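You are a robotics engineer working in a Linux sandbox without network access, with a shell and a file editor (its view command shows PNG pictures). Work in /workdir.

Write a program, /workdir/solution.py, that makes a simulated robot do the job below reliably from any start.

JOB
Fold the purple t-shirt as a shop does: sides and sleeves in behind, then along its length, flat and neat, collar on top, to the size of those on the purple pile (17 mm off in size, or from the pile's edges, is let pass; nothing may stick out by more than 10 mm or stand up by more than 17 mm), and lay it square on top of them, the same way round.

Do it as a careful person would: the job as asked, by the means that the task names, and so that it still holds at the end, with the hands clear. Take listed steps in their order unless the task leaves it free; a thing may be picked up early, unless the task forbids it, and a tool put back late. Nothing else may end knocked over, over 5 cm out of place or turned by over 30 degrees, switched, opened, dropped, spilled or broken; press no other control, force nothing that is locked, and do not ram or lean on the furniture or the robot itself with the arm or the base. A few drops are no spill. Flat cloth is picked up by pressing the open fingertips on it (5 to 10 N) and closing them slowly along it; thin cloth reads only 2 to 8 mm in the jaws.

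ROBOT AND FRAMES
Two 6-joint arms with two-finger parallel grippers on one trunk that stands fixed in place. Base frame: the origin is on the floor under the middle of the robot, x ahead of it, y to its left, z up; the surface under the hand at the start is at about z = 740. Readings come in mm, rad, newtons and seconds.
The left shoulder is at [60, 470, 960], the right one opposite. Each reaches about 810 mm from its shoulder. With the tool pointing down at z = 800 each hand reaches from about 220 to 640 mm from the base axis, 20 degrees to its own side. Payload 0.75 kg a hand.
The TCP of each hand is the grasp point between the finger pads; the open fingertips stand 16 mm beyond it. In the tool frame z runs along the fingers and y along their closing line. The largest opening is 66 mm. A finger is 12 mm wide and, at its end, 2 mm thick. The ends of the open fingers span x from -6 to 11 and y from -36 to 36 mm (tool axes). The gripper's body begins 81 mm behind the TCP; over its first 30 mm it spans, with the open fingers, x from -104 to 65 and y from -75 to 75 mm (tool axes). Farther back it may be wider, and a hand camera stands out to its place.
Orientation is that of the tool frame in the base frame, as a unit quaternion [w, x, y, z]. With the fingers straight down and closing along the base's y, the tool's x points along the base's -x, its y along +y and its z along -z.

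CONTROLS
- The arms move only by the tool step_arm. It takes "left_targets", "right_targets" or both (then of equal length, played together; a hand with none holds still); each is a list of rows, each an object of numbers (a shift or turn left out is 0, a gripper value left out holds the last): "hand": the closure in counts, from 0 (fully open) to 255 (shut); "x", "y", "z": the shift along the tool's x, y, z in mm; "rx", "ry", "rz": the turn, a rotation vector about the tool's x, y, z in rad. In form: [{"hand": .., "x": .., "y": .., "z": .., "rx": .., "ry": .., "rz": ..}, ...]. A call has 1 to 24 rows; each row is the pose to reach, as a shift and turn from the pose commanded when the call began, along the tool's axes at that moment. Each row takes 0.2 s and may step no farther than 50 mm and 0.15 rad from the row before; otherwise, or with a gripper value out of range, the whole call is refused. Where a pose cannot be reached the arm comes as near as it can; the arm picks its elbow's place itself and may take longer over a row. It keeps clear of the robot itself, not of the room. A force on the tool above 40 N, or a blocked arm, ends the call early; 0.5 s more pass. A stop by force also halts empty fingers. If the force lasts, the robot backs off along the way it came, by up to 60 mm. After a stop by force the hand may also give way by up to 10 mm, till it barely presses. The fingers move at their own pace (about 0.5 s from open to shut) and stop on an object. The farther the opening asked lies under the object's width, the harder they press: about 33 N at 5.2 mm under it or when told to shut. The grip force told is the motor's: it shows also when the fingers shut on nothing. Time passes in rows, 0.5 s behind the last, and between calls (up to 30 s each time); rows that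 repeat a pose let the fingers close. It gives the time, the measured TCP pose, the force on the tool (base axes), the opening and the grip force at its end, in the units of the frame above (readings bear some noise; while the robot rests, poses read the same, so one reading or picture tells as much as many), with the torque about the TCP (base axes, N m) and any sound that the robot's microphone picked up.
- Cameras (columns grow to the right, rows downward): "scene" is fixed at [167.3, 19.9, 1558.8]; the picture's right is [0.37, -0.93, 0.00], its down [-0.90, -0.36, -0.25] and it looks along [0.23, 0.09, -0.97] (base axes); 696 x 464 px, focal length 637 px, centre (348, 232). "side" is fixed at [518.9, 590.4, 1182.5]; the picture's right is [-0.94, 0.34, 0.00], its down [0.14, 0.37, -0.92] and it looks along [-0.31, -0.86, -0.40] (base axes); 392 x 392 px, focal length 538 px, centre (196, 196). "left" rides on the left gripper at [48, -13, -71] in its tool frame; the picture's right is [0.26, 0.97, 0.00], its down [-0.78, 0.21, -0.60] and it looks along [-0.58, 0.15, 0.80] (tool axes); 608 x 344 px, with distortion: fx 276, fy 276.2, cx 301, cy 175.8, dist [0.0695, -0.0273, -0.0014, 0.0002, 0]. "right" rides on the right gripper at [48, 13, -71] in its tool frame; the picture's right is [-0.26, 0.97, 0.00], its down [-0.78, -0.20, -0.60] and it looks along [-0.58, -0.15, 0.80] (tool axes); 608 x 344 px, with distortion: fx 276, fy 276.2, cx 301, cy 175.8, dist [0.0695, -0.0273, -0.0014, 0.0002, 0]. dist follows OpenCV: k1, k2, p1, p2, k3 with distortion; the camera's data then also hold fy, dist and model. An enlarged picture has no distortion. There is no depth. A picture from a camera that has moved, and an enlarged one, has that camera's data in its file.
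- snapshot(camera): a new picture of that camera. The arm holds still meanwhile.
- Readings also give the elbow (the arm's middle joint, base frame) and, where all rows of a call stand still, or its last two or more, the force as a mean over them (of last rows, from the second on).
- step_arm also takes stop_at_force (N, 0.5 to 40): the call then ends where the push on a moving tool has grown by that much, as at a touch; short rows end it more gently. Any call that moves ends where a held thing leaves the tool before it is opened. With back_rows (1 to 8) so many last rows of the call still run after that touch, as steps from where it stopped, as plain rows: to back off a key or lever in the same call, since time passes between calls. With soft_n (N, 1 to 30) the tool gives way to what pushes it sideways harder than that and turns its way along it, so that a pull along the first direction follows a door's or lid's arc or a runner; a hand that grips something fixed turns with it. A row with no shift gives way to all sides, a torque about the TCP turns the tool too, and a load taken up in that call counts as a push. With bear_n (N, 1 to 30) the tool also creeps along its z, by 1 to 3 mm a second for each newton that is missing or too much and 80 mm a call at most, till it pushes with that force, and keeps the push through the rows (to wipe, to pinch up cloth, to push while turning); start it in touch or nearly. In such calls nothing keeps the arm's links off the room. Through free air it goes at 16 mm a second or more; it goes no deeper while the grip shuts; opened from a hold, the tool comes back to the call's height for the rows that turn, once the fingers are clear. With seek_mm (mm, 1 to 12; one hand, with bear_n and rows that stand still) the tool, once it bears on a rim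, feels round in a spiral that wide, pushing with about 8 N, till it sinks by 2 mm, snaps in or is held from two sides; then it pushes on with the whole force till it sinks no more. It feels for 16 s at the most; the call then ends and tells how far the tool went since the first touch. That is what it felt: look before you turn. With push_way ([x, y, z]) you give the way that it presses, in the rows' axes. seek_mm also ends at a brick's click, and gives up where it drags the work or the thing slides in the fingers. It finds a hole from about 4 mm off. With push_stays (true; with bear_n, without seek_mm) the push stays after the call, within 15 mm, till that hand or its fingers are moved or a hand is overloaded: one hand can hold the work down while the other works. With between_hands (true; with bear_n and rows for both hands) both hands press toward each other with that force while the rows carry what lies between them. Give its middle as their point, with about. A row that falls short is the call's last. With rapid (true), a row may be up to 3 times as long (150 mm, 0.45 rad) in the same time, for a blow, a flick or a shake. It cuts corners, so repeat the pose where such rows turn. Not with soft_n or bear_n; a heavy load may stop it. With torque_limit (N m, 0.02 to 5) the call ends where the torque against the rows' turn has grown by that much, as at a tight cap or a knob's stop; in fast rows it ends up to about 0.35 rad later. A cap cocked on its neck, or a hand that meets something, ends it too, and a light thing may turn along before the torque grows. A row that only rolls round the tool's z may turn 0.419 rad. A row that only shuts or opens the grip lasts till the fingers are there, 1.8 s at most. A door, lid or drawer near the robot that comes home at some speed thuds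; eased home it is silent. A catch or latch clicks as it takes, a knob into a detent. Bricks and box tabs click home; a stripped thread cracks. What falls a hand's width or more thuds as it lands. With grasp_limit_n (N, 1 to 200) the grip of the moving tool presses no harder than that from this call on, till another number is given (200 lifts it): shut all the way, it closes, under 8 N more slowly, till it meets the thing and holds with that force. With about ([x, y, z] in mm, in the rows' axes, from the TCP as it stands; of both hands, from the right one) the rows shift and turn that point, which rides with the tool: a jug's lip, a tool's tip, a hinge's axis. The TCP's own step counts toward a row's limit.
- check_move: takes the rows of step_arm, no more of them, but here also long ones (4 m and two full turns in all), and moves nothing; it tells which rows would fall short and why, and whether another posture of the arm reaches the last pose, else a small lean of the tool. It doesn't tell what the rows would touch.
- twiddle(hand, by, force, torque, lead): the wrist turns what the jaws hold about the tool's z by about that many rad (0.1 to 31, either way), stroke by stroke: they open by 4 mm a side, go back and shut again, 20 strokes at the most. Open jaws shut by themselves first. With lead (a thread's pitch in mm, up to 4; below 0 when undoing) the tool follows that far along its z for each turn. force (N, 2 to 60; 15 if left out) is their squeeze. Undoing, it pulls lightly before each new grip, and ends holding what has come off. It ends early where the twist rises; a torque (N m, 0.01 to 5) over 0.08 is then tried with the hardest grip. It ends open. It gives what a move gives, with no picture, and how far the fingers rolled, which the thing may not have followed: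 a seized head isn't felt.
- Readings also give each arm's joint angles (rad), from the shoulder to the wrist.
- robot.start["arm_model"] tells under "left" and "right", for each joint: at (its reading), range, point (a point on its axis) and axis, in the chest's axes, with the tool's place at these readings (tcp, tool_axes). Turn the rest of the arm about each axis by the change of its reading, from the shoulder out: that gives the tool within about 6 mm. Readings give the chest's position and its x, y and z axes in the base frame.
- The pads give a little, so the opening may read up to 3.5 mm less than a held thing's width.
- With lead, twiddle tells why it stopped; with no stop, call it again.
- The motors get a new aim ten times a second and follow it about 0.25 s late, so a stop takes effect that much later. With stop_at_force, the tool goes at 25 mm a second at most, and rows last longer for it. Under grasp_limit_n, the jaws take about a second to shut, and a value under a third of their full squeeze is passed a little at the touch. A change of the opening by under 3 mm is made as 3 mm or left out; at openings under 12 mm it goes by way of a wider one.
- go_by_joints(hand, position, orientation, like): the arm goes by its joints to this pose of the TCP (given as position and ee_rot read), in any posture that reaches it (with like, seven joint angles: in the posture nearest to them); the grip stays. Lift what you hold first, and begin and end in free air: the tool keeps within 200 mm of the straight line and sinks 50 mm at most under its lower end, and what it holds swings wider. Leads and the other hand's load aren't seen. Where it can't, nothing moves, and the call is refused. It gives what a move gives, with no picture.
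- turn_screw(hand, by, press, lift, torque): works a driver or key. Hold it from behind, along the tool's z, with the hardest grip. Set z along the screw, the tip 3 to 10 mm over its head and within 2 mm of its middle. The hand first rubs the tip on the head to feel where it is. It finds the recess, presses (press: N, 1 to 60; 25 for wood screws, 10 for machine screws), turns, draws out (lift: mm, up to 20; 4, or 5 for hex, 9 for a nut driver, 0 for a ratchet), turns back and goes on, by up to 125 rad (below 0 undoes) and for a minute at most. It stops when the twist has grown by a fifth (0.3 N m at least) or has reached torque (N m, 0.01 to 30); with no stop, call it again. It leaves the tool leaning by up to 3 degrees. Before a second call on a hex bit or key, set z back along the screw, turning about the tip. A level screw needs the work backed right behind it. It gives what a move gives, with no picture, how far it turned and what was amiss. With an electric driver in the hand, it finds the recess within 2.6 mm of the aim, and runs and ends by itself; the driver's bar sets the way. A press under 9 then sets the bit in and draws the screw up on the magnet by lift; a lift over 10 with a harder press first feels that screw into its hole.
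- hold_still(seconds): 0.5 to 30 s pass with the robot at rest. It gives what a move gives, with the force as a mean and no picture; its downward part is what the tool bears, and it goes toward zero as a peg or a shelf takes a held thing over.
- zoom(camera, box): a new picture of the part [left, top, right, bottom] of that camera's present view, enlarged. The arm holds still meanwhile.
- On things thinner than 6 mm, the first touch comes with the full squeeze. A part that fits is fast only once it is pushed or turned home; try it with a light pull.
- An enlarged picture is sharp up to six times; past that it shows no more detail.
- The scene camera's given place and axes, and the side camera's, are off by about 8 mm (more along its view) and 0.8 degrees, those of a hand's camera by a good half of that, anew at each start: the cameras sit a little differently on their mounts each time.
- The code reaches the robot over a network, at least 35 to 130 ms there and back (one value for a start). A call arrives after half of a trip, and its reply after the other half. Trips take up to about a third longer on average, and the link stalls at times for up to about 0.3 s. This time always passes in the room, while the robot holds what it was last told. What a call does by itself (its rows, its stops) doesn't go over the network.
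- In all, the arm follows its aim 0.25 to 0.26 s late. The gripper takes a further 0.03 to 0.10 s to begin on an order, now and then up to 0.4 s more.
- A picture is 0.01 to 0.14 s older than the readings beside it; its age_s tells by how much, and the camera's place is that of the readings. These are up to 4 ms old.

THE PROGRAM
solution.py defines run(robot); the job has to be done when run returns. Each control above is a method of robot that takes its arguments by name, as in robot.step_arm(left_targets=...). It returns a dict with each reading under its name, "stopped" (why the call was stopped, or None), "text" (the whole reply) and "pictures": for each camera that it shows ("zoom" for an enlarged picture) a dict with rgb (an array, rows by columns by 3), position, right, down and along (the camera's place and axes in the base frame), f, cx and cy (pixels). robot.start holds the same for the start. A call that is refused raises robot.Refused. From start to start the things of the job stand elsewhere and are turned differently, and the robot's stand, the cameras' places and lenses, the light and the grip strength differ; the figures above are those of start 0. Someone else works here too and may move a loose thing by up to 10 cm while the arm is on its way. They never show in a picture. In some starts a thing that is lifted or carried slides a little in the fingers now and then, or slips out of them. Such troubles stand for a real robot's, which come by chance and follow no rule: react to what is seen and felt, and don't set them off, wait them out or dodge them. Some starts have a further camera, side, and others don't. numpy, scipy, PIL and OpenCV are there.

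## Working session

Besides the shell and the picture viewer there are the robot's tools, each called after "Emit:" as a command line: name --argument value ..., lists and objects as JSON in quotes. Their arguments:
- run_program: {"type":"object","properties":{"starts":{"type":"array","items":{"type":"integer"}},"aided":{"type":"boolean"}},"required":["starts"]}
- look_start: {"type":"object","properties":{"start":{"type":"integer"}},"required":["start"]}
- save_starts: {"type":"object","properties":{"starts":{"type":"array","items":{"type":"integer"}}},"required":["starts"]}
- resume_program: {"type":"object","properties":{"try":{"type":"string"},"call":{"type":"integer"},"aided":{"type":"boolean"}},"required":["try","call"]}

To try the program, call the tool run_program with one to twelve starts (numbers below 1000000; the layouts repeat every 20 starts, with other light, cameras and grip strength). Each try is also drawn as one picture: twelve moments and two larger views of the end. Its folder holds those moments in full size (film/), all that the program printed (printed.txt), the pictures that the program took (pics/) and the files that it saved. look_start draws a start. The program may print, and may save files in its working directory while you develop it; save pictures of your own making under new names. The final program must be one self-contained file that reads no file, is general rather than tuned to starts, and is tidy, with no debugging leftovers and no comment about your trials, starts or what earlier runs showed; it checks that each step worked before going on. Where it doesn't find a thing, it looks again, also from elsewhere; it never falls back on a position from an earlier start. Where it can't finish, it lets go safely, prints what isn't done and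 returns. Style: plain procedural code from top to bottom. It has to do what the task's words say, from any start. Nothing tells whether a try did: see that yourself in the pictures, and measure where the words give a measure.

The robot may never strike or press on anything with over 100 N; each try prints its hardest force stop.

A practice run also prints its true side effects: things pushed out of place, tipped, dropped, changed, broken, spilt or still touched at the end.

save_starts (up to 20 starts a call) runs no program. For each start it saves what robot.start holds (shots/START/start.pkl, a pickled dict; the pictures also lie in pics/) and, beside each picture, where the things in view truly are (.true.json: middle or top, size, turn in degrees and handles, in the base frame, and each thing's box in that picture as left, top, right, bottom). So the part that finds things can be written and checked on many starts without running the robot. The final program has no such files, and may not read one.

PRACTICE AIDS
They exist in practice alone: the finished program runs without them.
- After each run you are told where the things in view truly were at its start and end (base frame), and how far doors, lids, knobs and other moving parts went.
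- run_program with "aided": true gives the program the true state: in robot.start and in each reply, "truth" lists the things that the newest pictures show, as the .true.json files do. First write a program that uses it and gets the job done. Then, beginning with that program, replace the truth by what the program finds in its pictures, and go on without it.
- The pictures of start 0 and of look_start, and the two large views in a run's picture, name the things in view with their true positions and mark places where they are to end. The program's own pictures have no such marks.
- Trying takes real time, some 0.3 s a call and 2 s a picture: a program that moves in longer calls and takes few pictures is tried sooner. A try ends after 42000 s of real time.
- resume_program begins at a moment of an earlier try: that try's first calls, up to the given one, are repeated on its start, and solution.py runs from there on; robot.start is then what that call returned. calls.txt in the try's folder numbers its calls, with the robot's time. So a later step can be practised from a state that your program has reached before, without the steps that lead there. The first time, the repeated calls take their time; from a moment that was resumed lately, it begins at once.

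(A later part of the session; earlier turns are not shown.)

View /workdir/pics/m.png

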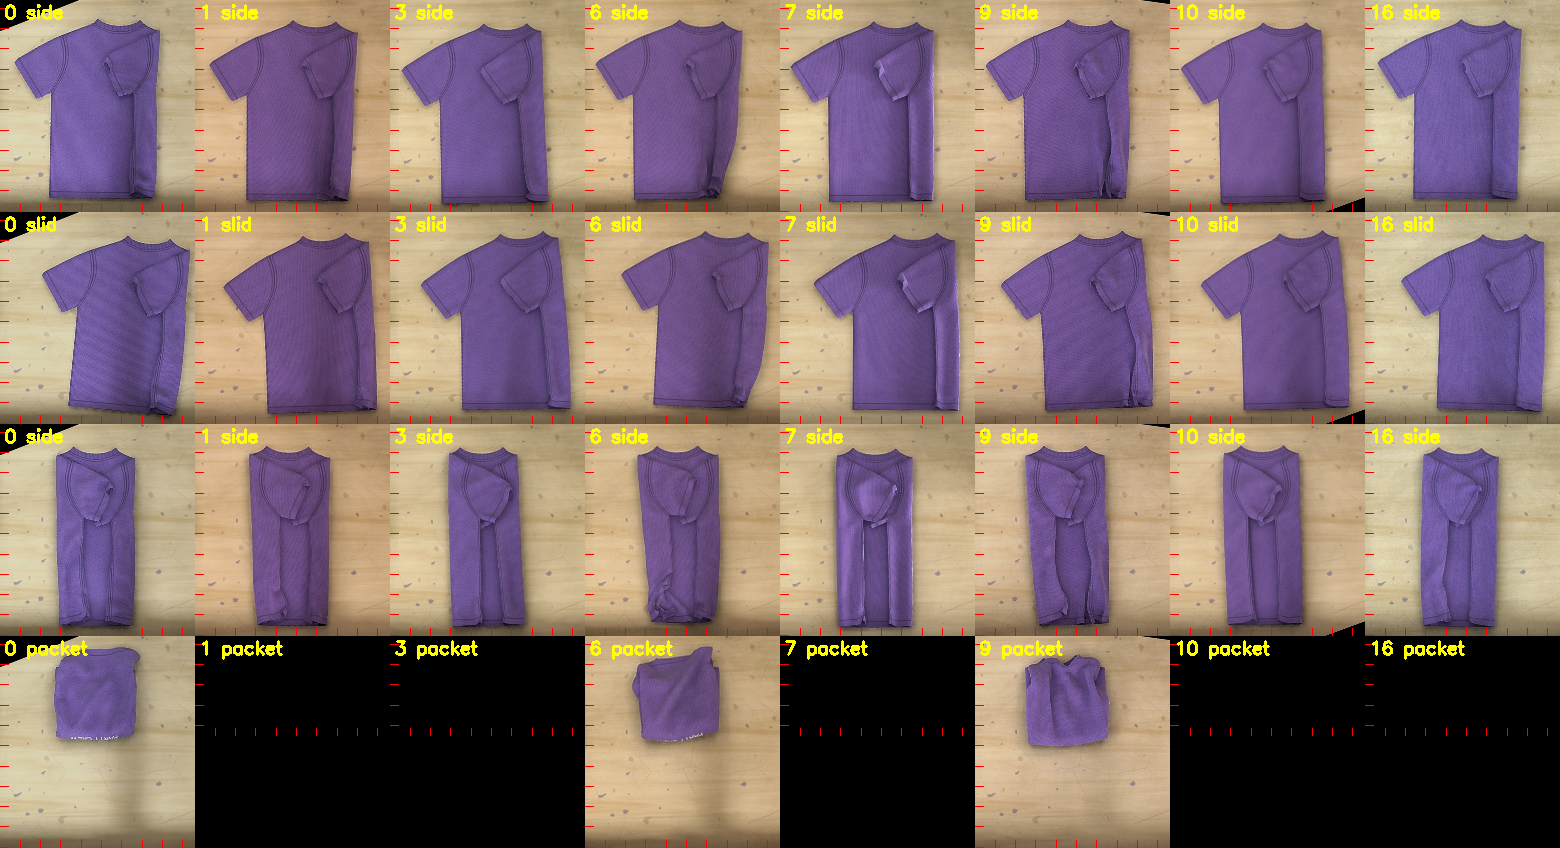

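```bash
cd /workdir/dev; wc -l *.py; cat p1_base.py p2_vis.py
```

```text
    41 cal1.py
    51 dbg.py
    56 dry.py
    16 dry2.py
    19 e1.py
    24 e2.py
    22 e3.py
    10 e4.py
    67 e5.py
    38 e6.py
    20 e7.py
    23 e8.py
    11 e9.py
    31 fr.py
     4 keys.py
    79 lib0.py
    82 lib1.py
    67 lib2.py
    53 lib3.py
    87 lib4.py
    74 lib5.py
    21 look.py
    17 mont.py
    14 ov.py
    61 p1_base.py
   129 p2_vis.py
   287 p3_move.py
   155 p4_side.py
   120 p5_len.py
    71 p6_pile.py
    22 p7_run.py
    33 tc.py
    32 tips.py
    23 tv.py
    14 v.py
    17 v2.py
     3 var.py
    35 vis0.py
  1929 total
import cv2
import numpy as np
from scipy.optimize import least_squares
from scipy.spatial.transform import Rotation as Rot

HANDS = ("left", "right")
SHOULDER = {"left": np.array([60.0, 470, 960]), "right": np.array([60.0, -470, 960])}
SIGN = {"left": 1, "right": -1}
TABLE = 741.0
TIP = 16.0      # the fingertips stand this far beyond the TCP
WRIST = 216.0   # the wrist joint lies this far behind the fingertips

# Half outline of the shirt in its own frame: x from the hem to the collar, y from its middle.
HALF_SHIRT = np.array([(0, 166.5), (264, 166.5), (249, 204.5), (338, 260.5), (346, 252), (396, 172),
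                       (439, 66), (450.5, 53), (440.5, 37.5), (434, 10), (434, 0)], float)
SHIRT = np.vstack([HALF_SHIRT, (HALF_SHIRT[::-1] * [1, -1])[1:]])
HEM_CORNER, SLEEVE_CORNER, SHOULDER_X = HALF_SHIRT[0], HALF_SHIRT[3], 429.0


class Failed(Exception):
    """A step that could not be done."""


# ---------------------------------------------------------------- plane geometry

def unit(azimuth):
    return np.array([np.cos(np.radians(azimuth)), np.sin(np.radians(azimuth))])


def bearing(v):
    return np.degrees(np.arctan2(v[1], v[0]))


def to_base(frame, points):
    """Points of a plane frame (x, y, degrees) in the base frame."""
    return np.asarray(points, float) @ np.array([unit(frame[2]), unit(frame[2] + 90)]) + frame[:2]


def to_frame(frame, points):
    return (np.asarray(points, float) - frame[:2]) @ np.array([unit(frame[2]), unit(frame[2] + 90)]).T


def outline_distance(points, polygon):
    """Signed distance of each point from the nearest side of a closed polygon."""
    sides = np.roll(polygon, -1, 0) - polygon
    rel = points[:, None] - polygon
    along = np.clip((rel * sides).sum(-1) / (sides * sides).sum(-1), 0, 1)
    rel = rel - along[..., None] * sides
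    dist = np.linalg.norm(rel, axis=-1)
    i, k = np.arange(len(points)), dist.argmin(1)
    return dist[i, k] * np.sign(sides[k, 0] * rel[i, k, 1] - sides[k, 1] * rel[i, k, 0])


def fit_line(u, v, slope_weight=30.0):
    """Robust line v(u) as polynomial coefficients; a short stretch is taken as nearly level."""
    middle = np.median(u)
    keep = slice(None, None, max(1, len(u) // 80))
    fit = least_squares(lambda c: np.r_[c[0] * (u[keep] - middle) + c[1] - v[keep], slope_weight * c[0]],
                        [0, np.median(v)], loss="soft_l1", f_scale=1.5, x_scale=[0.01, 1]).x
    return np.array([fit[0], fit[1] - fit[0] * middle])


# ---------------------------------------------------------------- pictures

def lens(pic):
    matrix = np.array([[pic["f"], 0, pic["cx"]], [0, pic.get("fy", pic["f"]), pic["cy"]], [0, 0, 1.0]])
    return matrix, np.array(pic.get("dist", np.zeros(5)), float)


def project(pic, points, place, axes):
    local = (np.array(points, float).reshape(-1, 3) - place) @ axes
    return cv2.projectPoints(local, np.zeros(3), np.zeros(3), *lens(pic))[0].reshape(-1, 2)


def on_plane(pic, pixels, z):
    """Where the pixels' rays meet the level plane at height z (x, y)."""
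    if len(pixels) == 0:
        return np.zeros((0, 2))
    flat = cv2.undistortPoints(np.array(pixels, float).reshape(-1, 1, 2), *lens(pic)).reshape(-1, 2)
    rays, place = np.c_[flat, np.ones(len(flat))] @ pic["axes"].T, pic["place"]
    return place[:2] + rays[:, :2] * ((z - place[2]) / np.minimum(rays[:, 2], -1e-3))[:, None]


def colour_masks(pic):
    """Masks of the purple cloth and of the wooden top."""
    r, g, b = np.moveaxis(cv2.GaussianBlur(pic["rgb"], (0, 0), 0.8).astype(np.float32) + 4, 2, 0)
    purple = (np.log(b / g) > 0.17) & (r > g) & (b > 45)
    wood = (np.log(r / b) > np.where(r > 70, 0.15, 0.3)) & (np.log(g / b) > 0.08) & (r > 40)
    return cv2.morphologyEx(purple.astype(np.uint8), cv2.MORPH_OPEN, np.ones((3, 3))), wood.astype(np.uint8)


def edge_pixels(pic, shadow=3):
    """Pixels where cloth borders on the table, or on a shadow so many pixels wide;
    borders with the arms and the picture's rim are left out."""
    purple, wood = colour_masks(pic)
    contours = cv2.findContours(purple, cv2.RETR_EXTERNAL, cv2.CHAIN_APPROX_NONE)[0]
    contours = [c.reshape(-1, 2) for c in contours if cv2.contourArea(c) > 150]
    if not contours:
        return np.zeros((0, 2))
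    px = np.vstack(contours)
    inside = np.all((px > 2) & (px < np.array(purple.shape[::-1]) - 3), axis=1)
    return px[inside & (cv2.dilate(wood, np.ones((2 * shadow + 1,) * 2))[px[:, 1], px[:, 0]] > 0)]


def edge_points(pic, z=TABLE + 1, shadow=3):
    return on_plane(pic, edge_pixels(pic, shadow), z)


def top_map(pic, z, cell=5.0):
    """Grid over the table: +1 cloth, -1 wood, 0 unseen. Index (i, j) lies at origin + cell * (i, j)."""
    origin = np.array([-100.0, -600.0])
    grid = origin + cell * np.moveaxis(np.indices((int(1100 / cell), int(1500 / cell))), 0, 2)
    purple, wood = colour_masks(pic)
    pixels = np.argwhere(np.ones_like(purple))[:, ::-1]
    index = np.round((on_plane(pic, pixels, z) - origin) / cell).astype(int)
    ok = np.all((index >= 0) & (index < grid.shape[:2]), axis=1)
    total = np.zeros(grid.shape[:2], np.float32)
    np.add.at(total, tuple(index[ok].T), (purple.astype(np.float32) - wood).ravel()[ok])
    return np.sign(total), origin, cell


def search_shape(pic, polygon, z, turns):
    """Coarse frame (x, y, degrees) in which the polygon covers most cloth and least wood."""
    grid, origin, cell = top_map(pic, z)
    grid[grid < 0] = -2
    best = (-np.inf, None)
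    for turn in turns:
        corners = to_base([0, 0, turn], polygon) / cell
        low = np.floor(corners.min(0))
        stamp = np.zeros(np.ceil(corners.max(0) - low).astype(int) + 1, np.float32)
        cv2.fillPoly(stamp, [np.round(corners - low).astype(np.int32)[:, ::-1]], 1.0)
        score = cv2.matchTemplate(grid, stamp, cv2.TM_CCORR) / stamp.sum()
        at = np.unravel_index(score.argmax(), score.shape)
        if score[at] > best[0]:
            best = (score[at], np.r_[origin + cell * (at - low), turn])
    return best[1]


def fit_shape(points, polygon, frame, part=None, gates=(40, 18, 8)):
    """Refines the frame so that the polygon lies on the edge points (those in the given part of it).
    Returns the frame, or None where too little of the outline is seen."""
    guess = frame = np.array(frame, float)
    for gate in gates:
        local = to_frame(frame, points)
        near = np.abs(outline_distance(local, polygon)) < gate if len(points) else np.zeros(0, bool)
        if part is not None:
            near &= part(local)
        if near.sum() < 60:
            return None
        used = points[near][::max(1, near.sum() // 200)]
        frame = frame + least_squares(
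            lambda step: np.r_[outline_distance(to_frame(frame + step, used), polygon), 0.05 * (frame + step - guess)],
            np.zeros(3), loss="soft_l1", f_scale=2.0).x
    return frame


def corner_near(points, expected, direction, radius=45):
    """The edge point farthest along the azimuth near the expected corner; None if there is no edge."""
    points = points[np.linalg.norm(points - expected, axis=1) < radius]
    if len(points) < 10:
        return None
    reach = points @ unit(direction)
    log("corner", points[reach > reach.max() - 2].mean(0) - expected)  #D
    return points[reach > reach.max() - 2].mean(0)


def side_line(points, frame, side, span, band=(55, 135)):
    """Line |y|(x), in the frame, of the edge on that side (+1 left, -1 right) within span; None if unseen."""
    x, y = (to_frame(frame, points) * [1, side]).T
    near = (x > span[0]) & (x < span[1]) & (y > band[0]) & (y < band[1])
    return fit_line(x[near], y[near]) if near.sum() >= 25 else None


def middle_line(points, frame, span):
    """The frame moved onto the middle between the two side edges, and the half width as a line; None if unseen."""
    for band in ((55, 135), (70, 118)):
        left, right = (side_line(points, frame, side, span, band) for side in (1, -1))
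        if left is None or right is None:
            return None
        slope, offset = (left - right) / 2
        frame = np.r_[to_base(frame, [0, offset]), frame[2] + np.degrees(slope)]
    return frame, (left + right) / 2


def end_of(points, frame, span, across, percentile=50):
    """Place along the frame's x of the edge within span, judged where |y| is within across; None if unseen."""
    x, y = to_frame(frame, points).T
    near = (x > span[0]) & (x < span[1]) & (np.abs(y) >= across[0]) & (np.abs(y) < across[1])
    return np.percentile(x[near], percentile) if near.sum() >= 12 else None
```

```bash
cd /workdir/dev; cat p3_move.py p4_side.py
```

```text
# ---------------------------------------------------------------- moving the arms

AIM = {}     # per hand: the commanded fingertip point, tool rotation and opening
NOW = {}     # the latest readings
MOUNT = {}   # per hand: its camera's place in the tool frame
SCENE = {}   # the scene camera's calibrated place and axes


class Slipped(Failed):
    """The cloth left the jaws."""


def tool_pose(hand):
    """Measured fingertip point and tool rotation."""
    axes = Rot.from_quat(np.roll(NOW[hand + "_ee_rot"], -1)).as_matrix()
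    return np.array(NOW[hand + "_position"], float) + TIP * axes[:, 2], axes


def tip_of(hand):
    return tool_pose(hand)[0]


def facing(closing=90.0, tilt=0.0, toward=0.0, roll=0.0, side=1):
    """Tool rotation: jaws closing along an azimuth, fingers leaning by tilt toward an azimuth, then
    rolled about their own axis (degrees). With side -1 it is the mirror image in the base's x-z plane."""
    upright = Rot.from_euler("z", closing - 90, degrees=True).as_matrix() @ np.diag([-1.0, 1, -1])
    lean = Rot.from_rotvec(np.r_[unit(toward - 90), 0] * np.radians(tilt)).as_matrix()
    mirror = np.diag([1.0, side, 1])
    return mirror @ lean @ upright @ Rot.from_euler("z", roll, degrees=True).as_matrix() @ mirror


def blend(a, b, share):
    return a @ Rot.from_rotvec(Rot.from_matrix(a.T @ b).as_rotvec() * share).as_matrix()


def stretch(hand, tip, axes):
    """Distance of the wrist from the shoulder."""
    return np.linalg.norm(np.array(tip, float) - WRIST * axes[:, 2] - SHOULDER[hand])


def leaning(hand, tip, closing, toward, least=0, side=1, limit=571):
    """The rotation with the least tilt toward the azimuth that reaches the point in comfort."""
    for tilt in range(least, 50):
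        axes = facing(closing, tilt, toward, side=side)
        if stretch(hand, tip, axes) < limit:
            break
    return axes


def give(hand, point):
    """Millimetres by which the soft arm yields to one newton there."""
    return (np.linalg.norm(np.array(point[:2]) - SHOULDER[hand][:2]) / 560) ** 2 / 0.9


def plan_rows(ways, step):
    """Rows of poses from the commanded ones through the ways, for the hands named in them."""
    last = {hand: AIM[hand] for hand in HANDS if any(hand in way for way in ways)}
    rows = []
    for way in ways:
        goal, count = {}, way.get("rows", 1)
        for hand, pose in last.items():
            asked = list(way.get(hand, ())) + [None] * 3
            goal[hand] = [old if new is None else new for old, new in zip(pose, asked)]
            goal[hand][0] = np.array(goal[hand][0], float)
            turn = Rot.from_matrix(pose[1].T @ goal[hand][1]).magnitude()
            count = max(count, np.linalg.norm(goal[hand][0] - pose[0]) / step, turn / 0.13)
        count = int(np.ceil(count))
        for share in np.arange(1, count + 1) / count:
            rows.append({hand: [pose[0] + share * (goal[hand][0] - pose[0]),
                                blend(pose[1], goal[hand][1], share), goal[hand][2]] for hand, pose in last.items()})
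        last = goal
    return rows


def as_target(hand, pose):
    tip, axes, _ = AIM[hand]
    shift = axes.T @ ((pose[0] - TIP * pose[1][:, 2]) - (tip - TIP * axes[:, 2]))
    turn = Rot.from_matrix(axes.T @ pose[1]).as_rotvec()
    return dict(zip(("x", "y", "z", "rx", "ry", "rz"), map(float, np.r_[shift, turn])),
                hand=int(round(255 * (1 - pose[2] / 66))))


def nearest_row(rows):
    def distance(row):
        return sum(np.linalg.norm(pose[0] - tip_of(hand))
                   + 100 * Rot.from_matrix(pose[1].T @ tool_pose(hand)[1]).magnitude() for hand, pose in row.items())
    return int(np.argmin([distance(row) for row in rows]))


def move(robot, *ways, step=40.0, retries=2, **options):
    """Plays ways of the form {hand: (fingertip point, rotation, opening), "rows": least number of rows};
    what is left out or None stays as it is."""
    rows = plan_rows(ways, step)
    while rows:
        part, rows = rows[:24], rows[24:]
        reply = robot.step_arm(**{hand + "_targets": [as_target(hand, row[hand]) for row in part]
                                  for hand in part[0]}, **options)
        NOW.update(reply)
        if not reply["stopped"]:
            short = "out of reach" in reply["text"]
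            AIM.update(part[nearest_row(part)] if short else part[-1])
            trace(part)  #D
            if short and max(np.linalg.norm(pose[0] - AIM[hand][0]) for hand, pose in part[-1].items()) > 25:
                raise Failed("a pose was out of reach")
            continue
        reached = nearest_row(part)
        for hand, pose in part[reached].items():
            AIM[hand] = [*tool_pose(hand), pose[2]]
        trace(part)  #D
        if "left the tool" in reply["stopped"]:
            raise Slipped("the cloth slipped out of the fingers")
        if retries == 0:
            raise Failed("an arm was stopped: " + reply["stopped"])
        retries -= 1
        rows = plan_rows(part[min(reached + 1, len(part) - 1):] + rows, step)


def shifted(hands, shift):
    return {hand: (AIM[hand][0] + shift,) for hand in hands}


def make_up(robot, goals, weights=(1, 1, 0), tolerance=2.5):
    """Makes up for what the soft arms lack to the fingertip points."""
    lack = {hand: np.clip((goal - tip_of(hand)) * weights, -18, 18) for hand, goal in goals.items()}
    if max(np.linalg.norm(v) for v in lack.values()) > tolerance:
        move(robot, {hand: (AIM[hand][0] + v,) for hand, v in lack.items()}, step=15)


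def withdraw(robot, hands=HANDS):
    """Takes the hands up and aside, out of the scene camera's view of the shirt."""
    ways = [{}, {}]
    for hand in hands:
        rest = np.array([280, 310 * SIGN[hand], 950.0])
        tip = AIM[hand][0]
        ways[0][hand] = (np.r_[tip[:2] + 0.2 * (rest - tip)[:2], max(tip[2], 840)],)
        ways[1][hand] = (rest, facing(), 66)
    move(robot, *ways)


def holds(hand):
    return NOW[hand + "_finger_gap"] > 0.7


# ---------------------------------------------------------------- looking

def picture(robot, camera):
    """A new picture, with the camera's place and axes as far as they are calibrated."""
    pic = dict(robot.snapshot(camera=camera)["pictures"][camera])
    u, _, v = np.linalg.svd(np.array([pic["right"], pic["down"], pic["along"]], float).T)
    pic.update(place=np.array(pic["position"], float), axes=u @ v)
    if camera == "scene":
        pic.update(SCENE)
    elif camera in MOUNT:
        tip, axes = tool_pose(camera)
        pic["place"] = tip + axes @ (MOUNT[camera] - [0, 0, TIP])
    return pic


def scene_edges(robot, z):
    return edge_points(picture(robot, "scene"), z)


def calibrate_scene(pic, frame):
    """Finds the scene camera's height and lean from the outline of the flat shirt. Returns the shirt's frame."""
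    def camera(step):
        return dict(place=pic["place"] + [0, 0, step[0]],
                    axes=Rot.from_rotvec([*step[1:3], 0], degrees=True).as_matrix() @ pic["axes"])

    def misfit(step):
        points = to_frame(frame + step[3:], on_plane({**pic, **camera(step)}, pixels, TABLE + 1))
        return np.r_[outline_distance(points, SHIRT) + 0.8, step[:3] * [0.15, 2, 2]]

    pixels = edge_pixels(pic)
    pixels = pixels[np.abs(outline_distance(to_frame(frame, on_plane(pic, pixels, TABLE + 1)), SHIRT)) < 10]
    pixels = pixels[::max(1, len(pixels) // 300)]
    step = least_squares(misfit, np.zeros(6), loss="soft_l1").x
    SCENE.update(camera(step))
    log("scene", step)  #D
    return frame + step[3:]


def fingertip_corners(shade, hand):
    """Pixels of the four inner corners of the open fingertips, which are darker and greyer than all behind them."""
    shade = shade[:, ::SIGN[hand]]
    corners = []
    for (x0, x1, y0, y1), directions in (((130, 260, 50, 170), ((1, -1), (1, 0.27))),
                                         ((340, 470, 100, 230), ((-0.15, -1), (-1, -0.17)))):
        window = cv2.resize(np.ascontiguousarray(shade[y0:y1, x0:x1]), None, fx=4, fy=4, interpolation=cv2.INTER_CUBIC)
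        dark = (window <= np.mean(np.percentile(window, [8, 75]))).astype(np.uint8)
        _, labels, stats, _ = cv2.connectedComponentsWithStats(cv2.morphologyEx(dark, cv2.MORPH_OPEN, np.ones((5, 5))))
        finger = np.argwhere(labels == (1 + stats[1:, 4].argmax() if len(stats) > 1 else 0))[:, ::-1]
        for direction in directions:
            reach = finger @ direction / np.hypot(*direction)
            corners.append([x0, y0] + (finger[reach > reach.max() - 1.5].mean(0) - 1.5) / 4)
    corners = np.array(corners)
    if hand == "right":
        corners[:, 0] = shade.shape[1] - 1 - corners[:, 0]
    return corners


def calibrate_mount(hand, pics):
    """Finds the hand camera's place on its gripper from where it sees the open fingertips (last picture: now)."""
    axes = tool_pose(hand)[1].T @ pics[-1]["axes"]
    tips = np.array([[5.8, -33.1, TIP], [-3.8, -32.9, TIP], [5.8, 33.1, TIP], [-3.8, 32.9, TIP]]) * [1, SIGN[hand], 1]
    nominal = np.array([48, -13 * SIGN[hand], -71.0])
    smooth = [cv2.GaussianBlur(pic["rgb"], (0, 0), 0.8).astype(np.float32) for pic in pics]
    shades = [2 * np.ptp(rgb, axis=2) + rgb.max(2) for rgb in smooth]
    best, MOUNT[hand] = 4.0, nominal
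    for shade in shades + [np.max(shades, 0), np.median(shades, 0)]:
        seen = fingertip_corners(shade, hand)
        fit = least_squares(lambda place: (project(pics[-1], tips, place, axes) - seen).ravel(), nominal)
        if np.abs(fit.fun).max() < best and np.linalg.norm(fit.x - nominal) < 20:
            best, MOUNT[hand] = np.abs(fit.fun).max(), fit.x
    log("mount", hand, MOUNT[hand], best)  #D


def shirt_outline(creases):
    """Outline of the shirt with the sides folded at the creases {side: line |y|(x)}."""
    halves = []
    for side in (1, -1):
        half = HALF_SHIRT
        if side in creases:
            hem, shoulder = np.polyval(creases[side], [0, SHOULDER_X])
            shoulder_x = np.interp(shoulder, HALF_SHIRT[7:2:-1, 1], HALF_SHIRT[7:2:-1, 0])
            half = np.vstack([(0, hem), (shoulder_x, shoulder), HALF_SHIRT[7:]])
        halves.append(half * [1, side])
    return np.vstack([halves[0], halves[1][-2::-1]])


def locate_shirt(robot, creases, guess=None, part=None):
    """Frame of the shirt (the middle of its hem and the direction of its collar) and the edge points seen."""
    outline = shirt_outline(creases)
    for attempt in range(3):
        pic = picture(robot, "scene")
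        if guess is None or attempt:
            guess = search_shape(pic, outline, TABLE + 2, range(-40, 41, 4))
        points = edge_points(pic, TABLE + 2)
        frame = fit_shape(points, outline, guess, part)
        if frame is not None:
            log("shirt", frame)  #D
            return frame, points
        if all(AIM[hand][2] > 0 for hand in HANDS):
            move(robot, {hand: ([250, (340 + 40 * attempt) * SIGN[hand], 1000], facing()) for hand in HANDS})
    raise Failed("the shirt was not found")


def shirt_corners(points, frame, side):
    """Corner of the hem and of the sleeve on that side: as seen, or else where the frame puts them."""
    corners = []
    for corner, direction in ((HEM_CORNER, 135), (SLEEVE_CORNER, 75)):
        expected = to_base(frame, corner * [1, side])
        seen = corner_near(points, expected, frame[2] + side * direction, 40)
        corners.append(expected if seen is None else seen)
    return corners


def survey(robot):
    """Finds the shirt and ties the scene camera to the hands, which look at the sleeves from close by."""
    pics = {hand: [robot.start["pictures"][hand]] for hand in HANDS if hand in robot.start["pictures"]}
    withdraw(robot)
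    for hand in HANDS:
        pics.setdefault(hand, []).append(picture(robot, hand))
    frame, _ = locate_shirt(robot, {})
    frame = calibrate_scene(picture(robot, "scene"), frame)
    expected = {hand: to_base(frame, SLEEVE_CORNER * [1, side]) for hand, side in SIGN.items()}
    for height in (850, 785):
        way = {}
        for hand, corner in expected.items():
            tip = np.r_[corner - [12, 8 * SIGN[hand]], height]
            way[hand] = (tip, leaning(hand, tip, 90, -20, side=SIGN[hand]))
        move(robot, way)
        for hand in HANDS:
            pics[hand].append(picture(robot, hand))
    found = {}
    for hand in HANDS:
        calibrate_mount(hand, pics[hand])
        corner = corner_near(edge_points(picture(robot, hand)), expected[hand], frame[2] + 75 * SIGN[hand], 55)
        found[hand] = expected[hand] if corner is None else corner
    turn = np.clip(bearing(found["left"] - found["right"]) - bearing(expected["left"] - expected["right"]), -3, 3)
    shift = sum(found.values()) / 2 - to_base([0, 0, turn], sum(expected.values()) / 2)
    tie = np.r_[shift, turn]
    SCENE.update(place=np.r_[to_base(tie, SCENE["place"][:2]), SCENE["place"][2]],
                 axes=Rot.from_euler("z", turn, degrees=True).as_matrix() @ SCENE["axes"])
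    log("survey", *found.values(), to_base(tie, frame[:2]), frame[2] + turn)  #D
    withdraw(robot)
    return np.r_[to_base(tie, frame[:2]), frame[2] + turn]

# ---------------------------------------------------------------- folding the sides in

HEM_X = 236.0        # nearest that an upright hand may come to the robot's trunk
PINCH_Y = 74.0       # a hem corner this far across is in reach of the other side's upright hand
FOLD_Y = {-1: -33.0, 1: 20.0}   # where the shirt's middle lies while that side is folded


def slide(robot, hand, point, shift, closing):
    """Presses the open fingertips on the shirt and slides it over the table."""
    way = shift / np.linalg.norm(shift)
    far = max((point, point + shift), key=lambda p: np.linalg.norm(p - SHOULDER[hand][:2]))
    outward = bearing(far - SHOULDER[hand][:2])
    if np.linalg.norm(far - SHOULDER[hand][:2]) > 565:
        closing = outward + 90
    axes = leaning(hand, [*far, TABLE - 6], closing % 180, outward)
    move(robot, {hand: ([*point, 800], axes, 66)}, {hand: ([*point, 762],)},
         {hand: ([*point, TABLE + 3 - 8 * give(hand, point)],), "rows": 3})
    start = tip_of(hand)
    move(robot, shifted([hand], np.r_[shift + 18 * way, 0]), step=22)
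    make_up(robot, {hand: start + np.r_[shift + 3 * way, 0]}, tolerance=7)
    move(robot, shifted([hand], np.r_[-12 * way, 30]), shifted([hand], np.r_[-20 * way, 90]))
    withdraw(robot, [hand])


def pinch(robot, grips):
    """Pinches up corners of the cloth: one fingertip on the cloth, the other on the table beside it.
    A grip has the corner, its direction (pointing), the closing azimuth (outward), depth and axes.
    Returns how far from where it was expected each hand found its corner."""
    def middle(grip, corner):
        return corner + unit(grip["outward"]) * (5 - grip["depth"] / 2)

    move(robot, *[{hand: ([*middle(g, g["corner"]), z], g["axes"], 66) for hand, g in grips.items()} for z in (815, 768)])
    found = {hand: corner_near(edge_points(picture(robot, hand)), g["corner"], g["pointing"])
             for hand, g in grips.items()}
    if any(corner is None for corner in found.values()):
        raise Slipped("a corner of the shirt was not where it seemed to be")
    spots = {hand: middle(g, found[hand]) for hand, g in grips.items()}
    move(robot, {**{hand: ([*spots[hand], 756], None, g["depth"] + 10) for hand, g in grips.items()}, "rows": 3})
    move(robot, {**{hand: ([*(AIM[hand][0][:2] + spot - tip_of(hand)[:2]), TABLE - 11 * give(hand, spot)],)
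                    for hand, spot in spots.items()}, "rows": 3})
    light = {hand: NOW[hand + "_ft_force"][2] for hand in grips if NOW[hand + "_ft_force"][2] < 7}
    if light:
        move(robot, {hand: (AIM[hand][0] - [0, 0, min(10 - force, 8) * give(hand, spots[hand])],)
                     for hand, force in light.items()})
    move(robot, {**{hand: (AIM[hand][0] - np.r_[unit(g["outward"]) * (g["depth"] / 4 + 1.5), 0], None, 0)
                    for hand, g in grips.items()}, "rows": 4}, {"rows": 2}, grasp_limit_n=30)
    if not all(holds(hand) for hand in grips):
        raise Slipped("a pinch came up empty")
    return {hand: found[hand] - g["corner"] for hand, g in grips.items()}


def let_go(robot, hands, way):
    """Opens the jaws a little and takes them off the cloth, along the way and up."""
    near, far = {}, {}
    for hand in hands:
        tip, axes, _ = AIM[hand]
        near[hand] = (tip + np.r_[3 * way, 12], None, 24)
        clear = tip + np.r_[12 * way, 80]
        inward = (SHOULDER[hand] - clear) * [1, 1, 0]
        far[hand] = (clear + inward / np.linalg.norm(inward) * np.clip(stretch(hand, clear, axes) - 574, 0, 30),)
    move(robot, {**near, "rows": 2}, {**far, "rows": 3})


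def bring_in_reach(robot, frame, creases, side):
    """Slides the shirt until the hand from the other side can pinch this side's hem corner.
    Returns the shirt's frame and the corners of its hem and sleeve on this side."""
    for slides in range(4):
        frame, points = locate_shirt(robot, creases, frame)
        corners = shirt_corners(points, frame, side)
        shift = np.array([HEM_X, side * PINCH_Y]) - corners[0]
        if (-28 < shift[0] < 10 and -10 < side * shift[1] < 40) or slides == 3:
            return frame, corners
        if creases:
            flap = to_base(frame, [V("slide_x", 225), side * (50 - np.polyval(creases[-side], 225))])
            slide(robot, HANDS[side > 0], flap, shift, 90 + frame[2])
        else:
            slide(robot, HANDS[side > 0], to_base(frame, [235, 0]) + 135 * shift / np.linalg.norm(shift), shift, bearing(shift))
        frame = frame + [*shift, 0]
        mark(robot, "slid")  #D


def flap_ways(lifts, shares):
    """Ways along arches; each lift has its two ends (fingertip points), the rotations there and a relative height."""
    ways = []
    for share in shares:
        done, way = (1 - np.cos(np.pi * share)) / 2, {}
        for hand, (start, end, first, last, height) in lifts.items():
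            span = np.linalg.norm((end - start)[:2])
            rise = min(height * span / 2 * np.sin(np.pi * share), 8 + 1.3 * span * done)
            way[hand] = (start + done * (end - start) + [0, 0, rise], blend(first, last, done))
        ways.append(way)
    return ways


def fold_side(robot, frame, creases, side, wanted):
    """Folds one side with its sleeve onto the back, along the wanted line |y|(x). The hand of that side
    takes the sleeve, the other one the hem. Returns the shirt's frame and the crease as they came out."""
    sleeve, hem = HANDS[::side]
    mirror = np.array([1, side])
    frame, corners = bring_in_reach(robot, frame, creases, side)
    turn = side * frame[2]
    grips = {hem: dict(corner=corners[0], pointing=side * (135 + turn),
                       outward=side * (120 + turn), depth=25, axes=facing(120 + turn, side=side)),
             sleeve: dict(corner=corners[1], pointing=side * (75 + turn),
                          outward=side * (75 + turn), depth=16)}
    grips[sleeve]["axes"] = leaning(sleeve, [*grips[sleeve]["corner"], 730], 75 + turn, turn - 15, side=side)
    offsets = pinch(robot, grips)
    held = {hem: HEM_CORNER - 23 * unit(120), sleeve: SLEEVE_CORNER - 14 * unit(75)}

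    # Draw the shirt toward this side, from where both hands reach the whole way over.
    frame = np.array([HEM_X + 4 * (not creases), FOLD_Y[side] - 7 * side, 1.1 * side])
    starts = {hand: np.r_[to_base(frame, held[hand] * mirror) + 0.7 * offsets[hand], 750] for hand in grips}
    log('starts', *starts.values())  #D
    first = {hem: leaning(hem, starts[hem], 92, 86, side=side), sleeve: facing(75, 22, 80, side=side)}
    move(robot, {hand: ([*tip_of(hand)[:2], 750],) for hand in grips},
         {hand: (starts[hand], first[hand]) for hand in grips}, step=28)
    make_up(robot, starts)
    if not all(holds(hand) for hand in grips):
        raise Slipped("the cloth slipped out of the fingers")
    beside_flap = lambda points: side * points[:, 1] < 55
    frame, _ = locate_shirt(robot, creases, frame, beside_flap)
    mark(robot, "dragged")  #D

    ends = {}
    for hand, spare, z in ((hem, V("hem_spare", 1), 759), (sleeve, V("sleeve_spare", 14.5), 764 if creases else 760)):
        x, y = held[hand]
        now = tip_of(hand)[:2]
        across = side * (2 * (np.polyval(wanted, x) + spare) - y) - to_frame(frame, now - 0.5 * offsets[hand])[1]
        ends[hand] = np.r_[now + across * unit(frame[2] + 90), z]
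    last = {hem: leaning(hem, ends[hem], 80, 88, least=25, side=side),
            sleeve: leaning(sleeve, ends[sleeve], 85, -32, least=15, side=side)}
    lifts = {hand: (starts[hand] - [0, 0, 4], ends[hand], first[hand], last[hand], height)
             for hand, height in ((hem, 0.85), (sleeve, 0.75))}
    move(robot, *flap_ways(lifts, np.arange(1, 13) / 12), step=30)

    # The crease follows the hands by half their way: where it lies too far out, draw it in before letting go.
    crease = side_line(scene_edges(robot, TABLE + 5), frame, side, (10, 420))
    if crease is not None:
        excess = {hand: min(np.polyval(crease - wanted, held[hand][0]), 10) for hand in grips}
        log("crease", np.polyval(crease, [0, 215, 430]), *excess.values())  #D
        further = {hand: (AIM[hand][0] + [0, -side * 1.6 * e, 7 * (hand == hem)],) for hand, e in excess.items() if e > V("loop", 99)}
        if further:
            move(robot, further, step=12)
    mark(robot, "fixed")  #D
    let_go(robot, grips, np.array([0, -side]))
    withdraw(robot)
    frame, points = locate_shirt(robot, creases, frame, beside_flap)
    crease = side_line(points, frame, side, (10, 420))
    mark(robot, "side")  #D
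    if crease is None:
        raise Failed("a side did not stay folded")
    log("folded", np.polyval(crease, [0, 215, 430]), np.polyval(wanted, [0, 215, 430]))  #D
    return frame, crease
```

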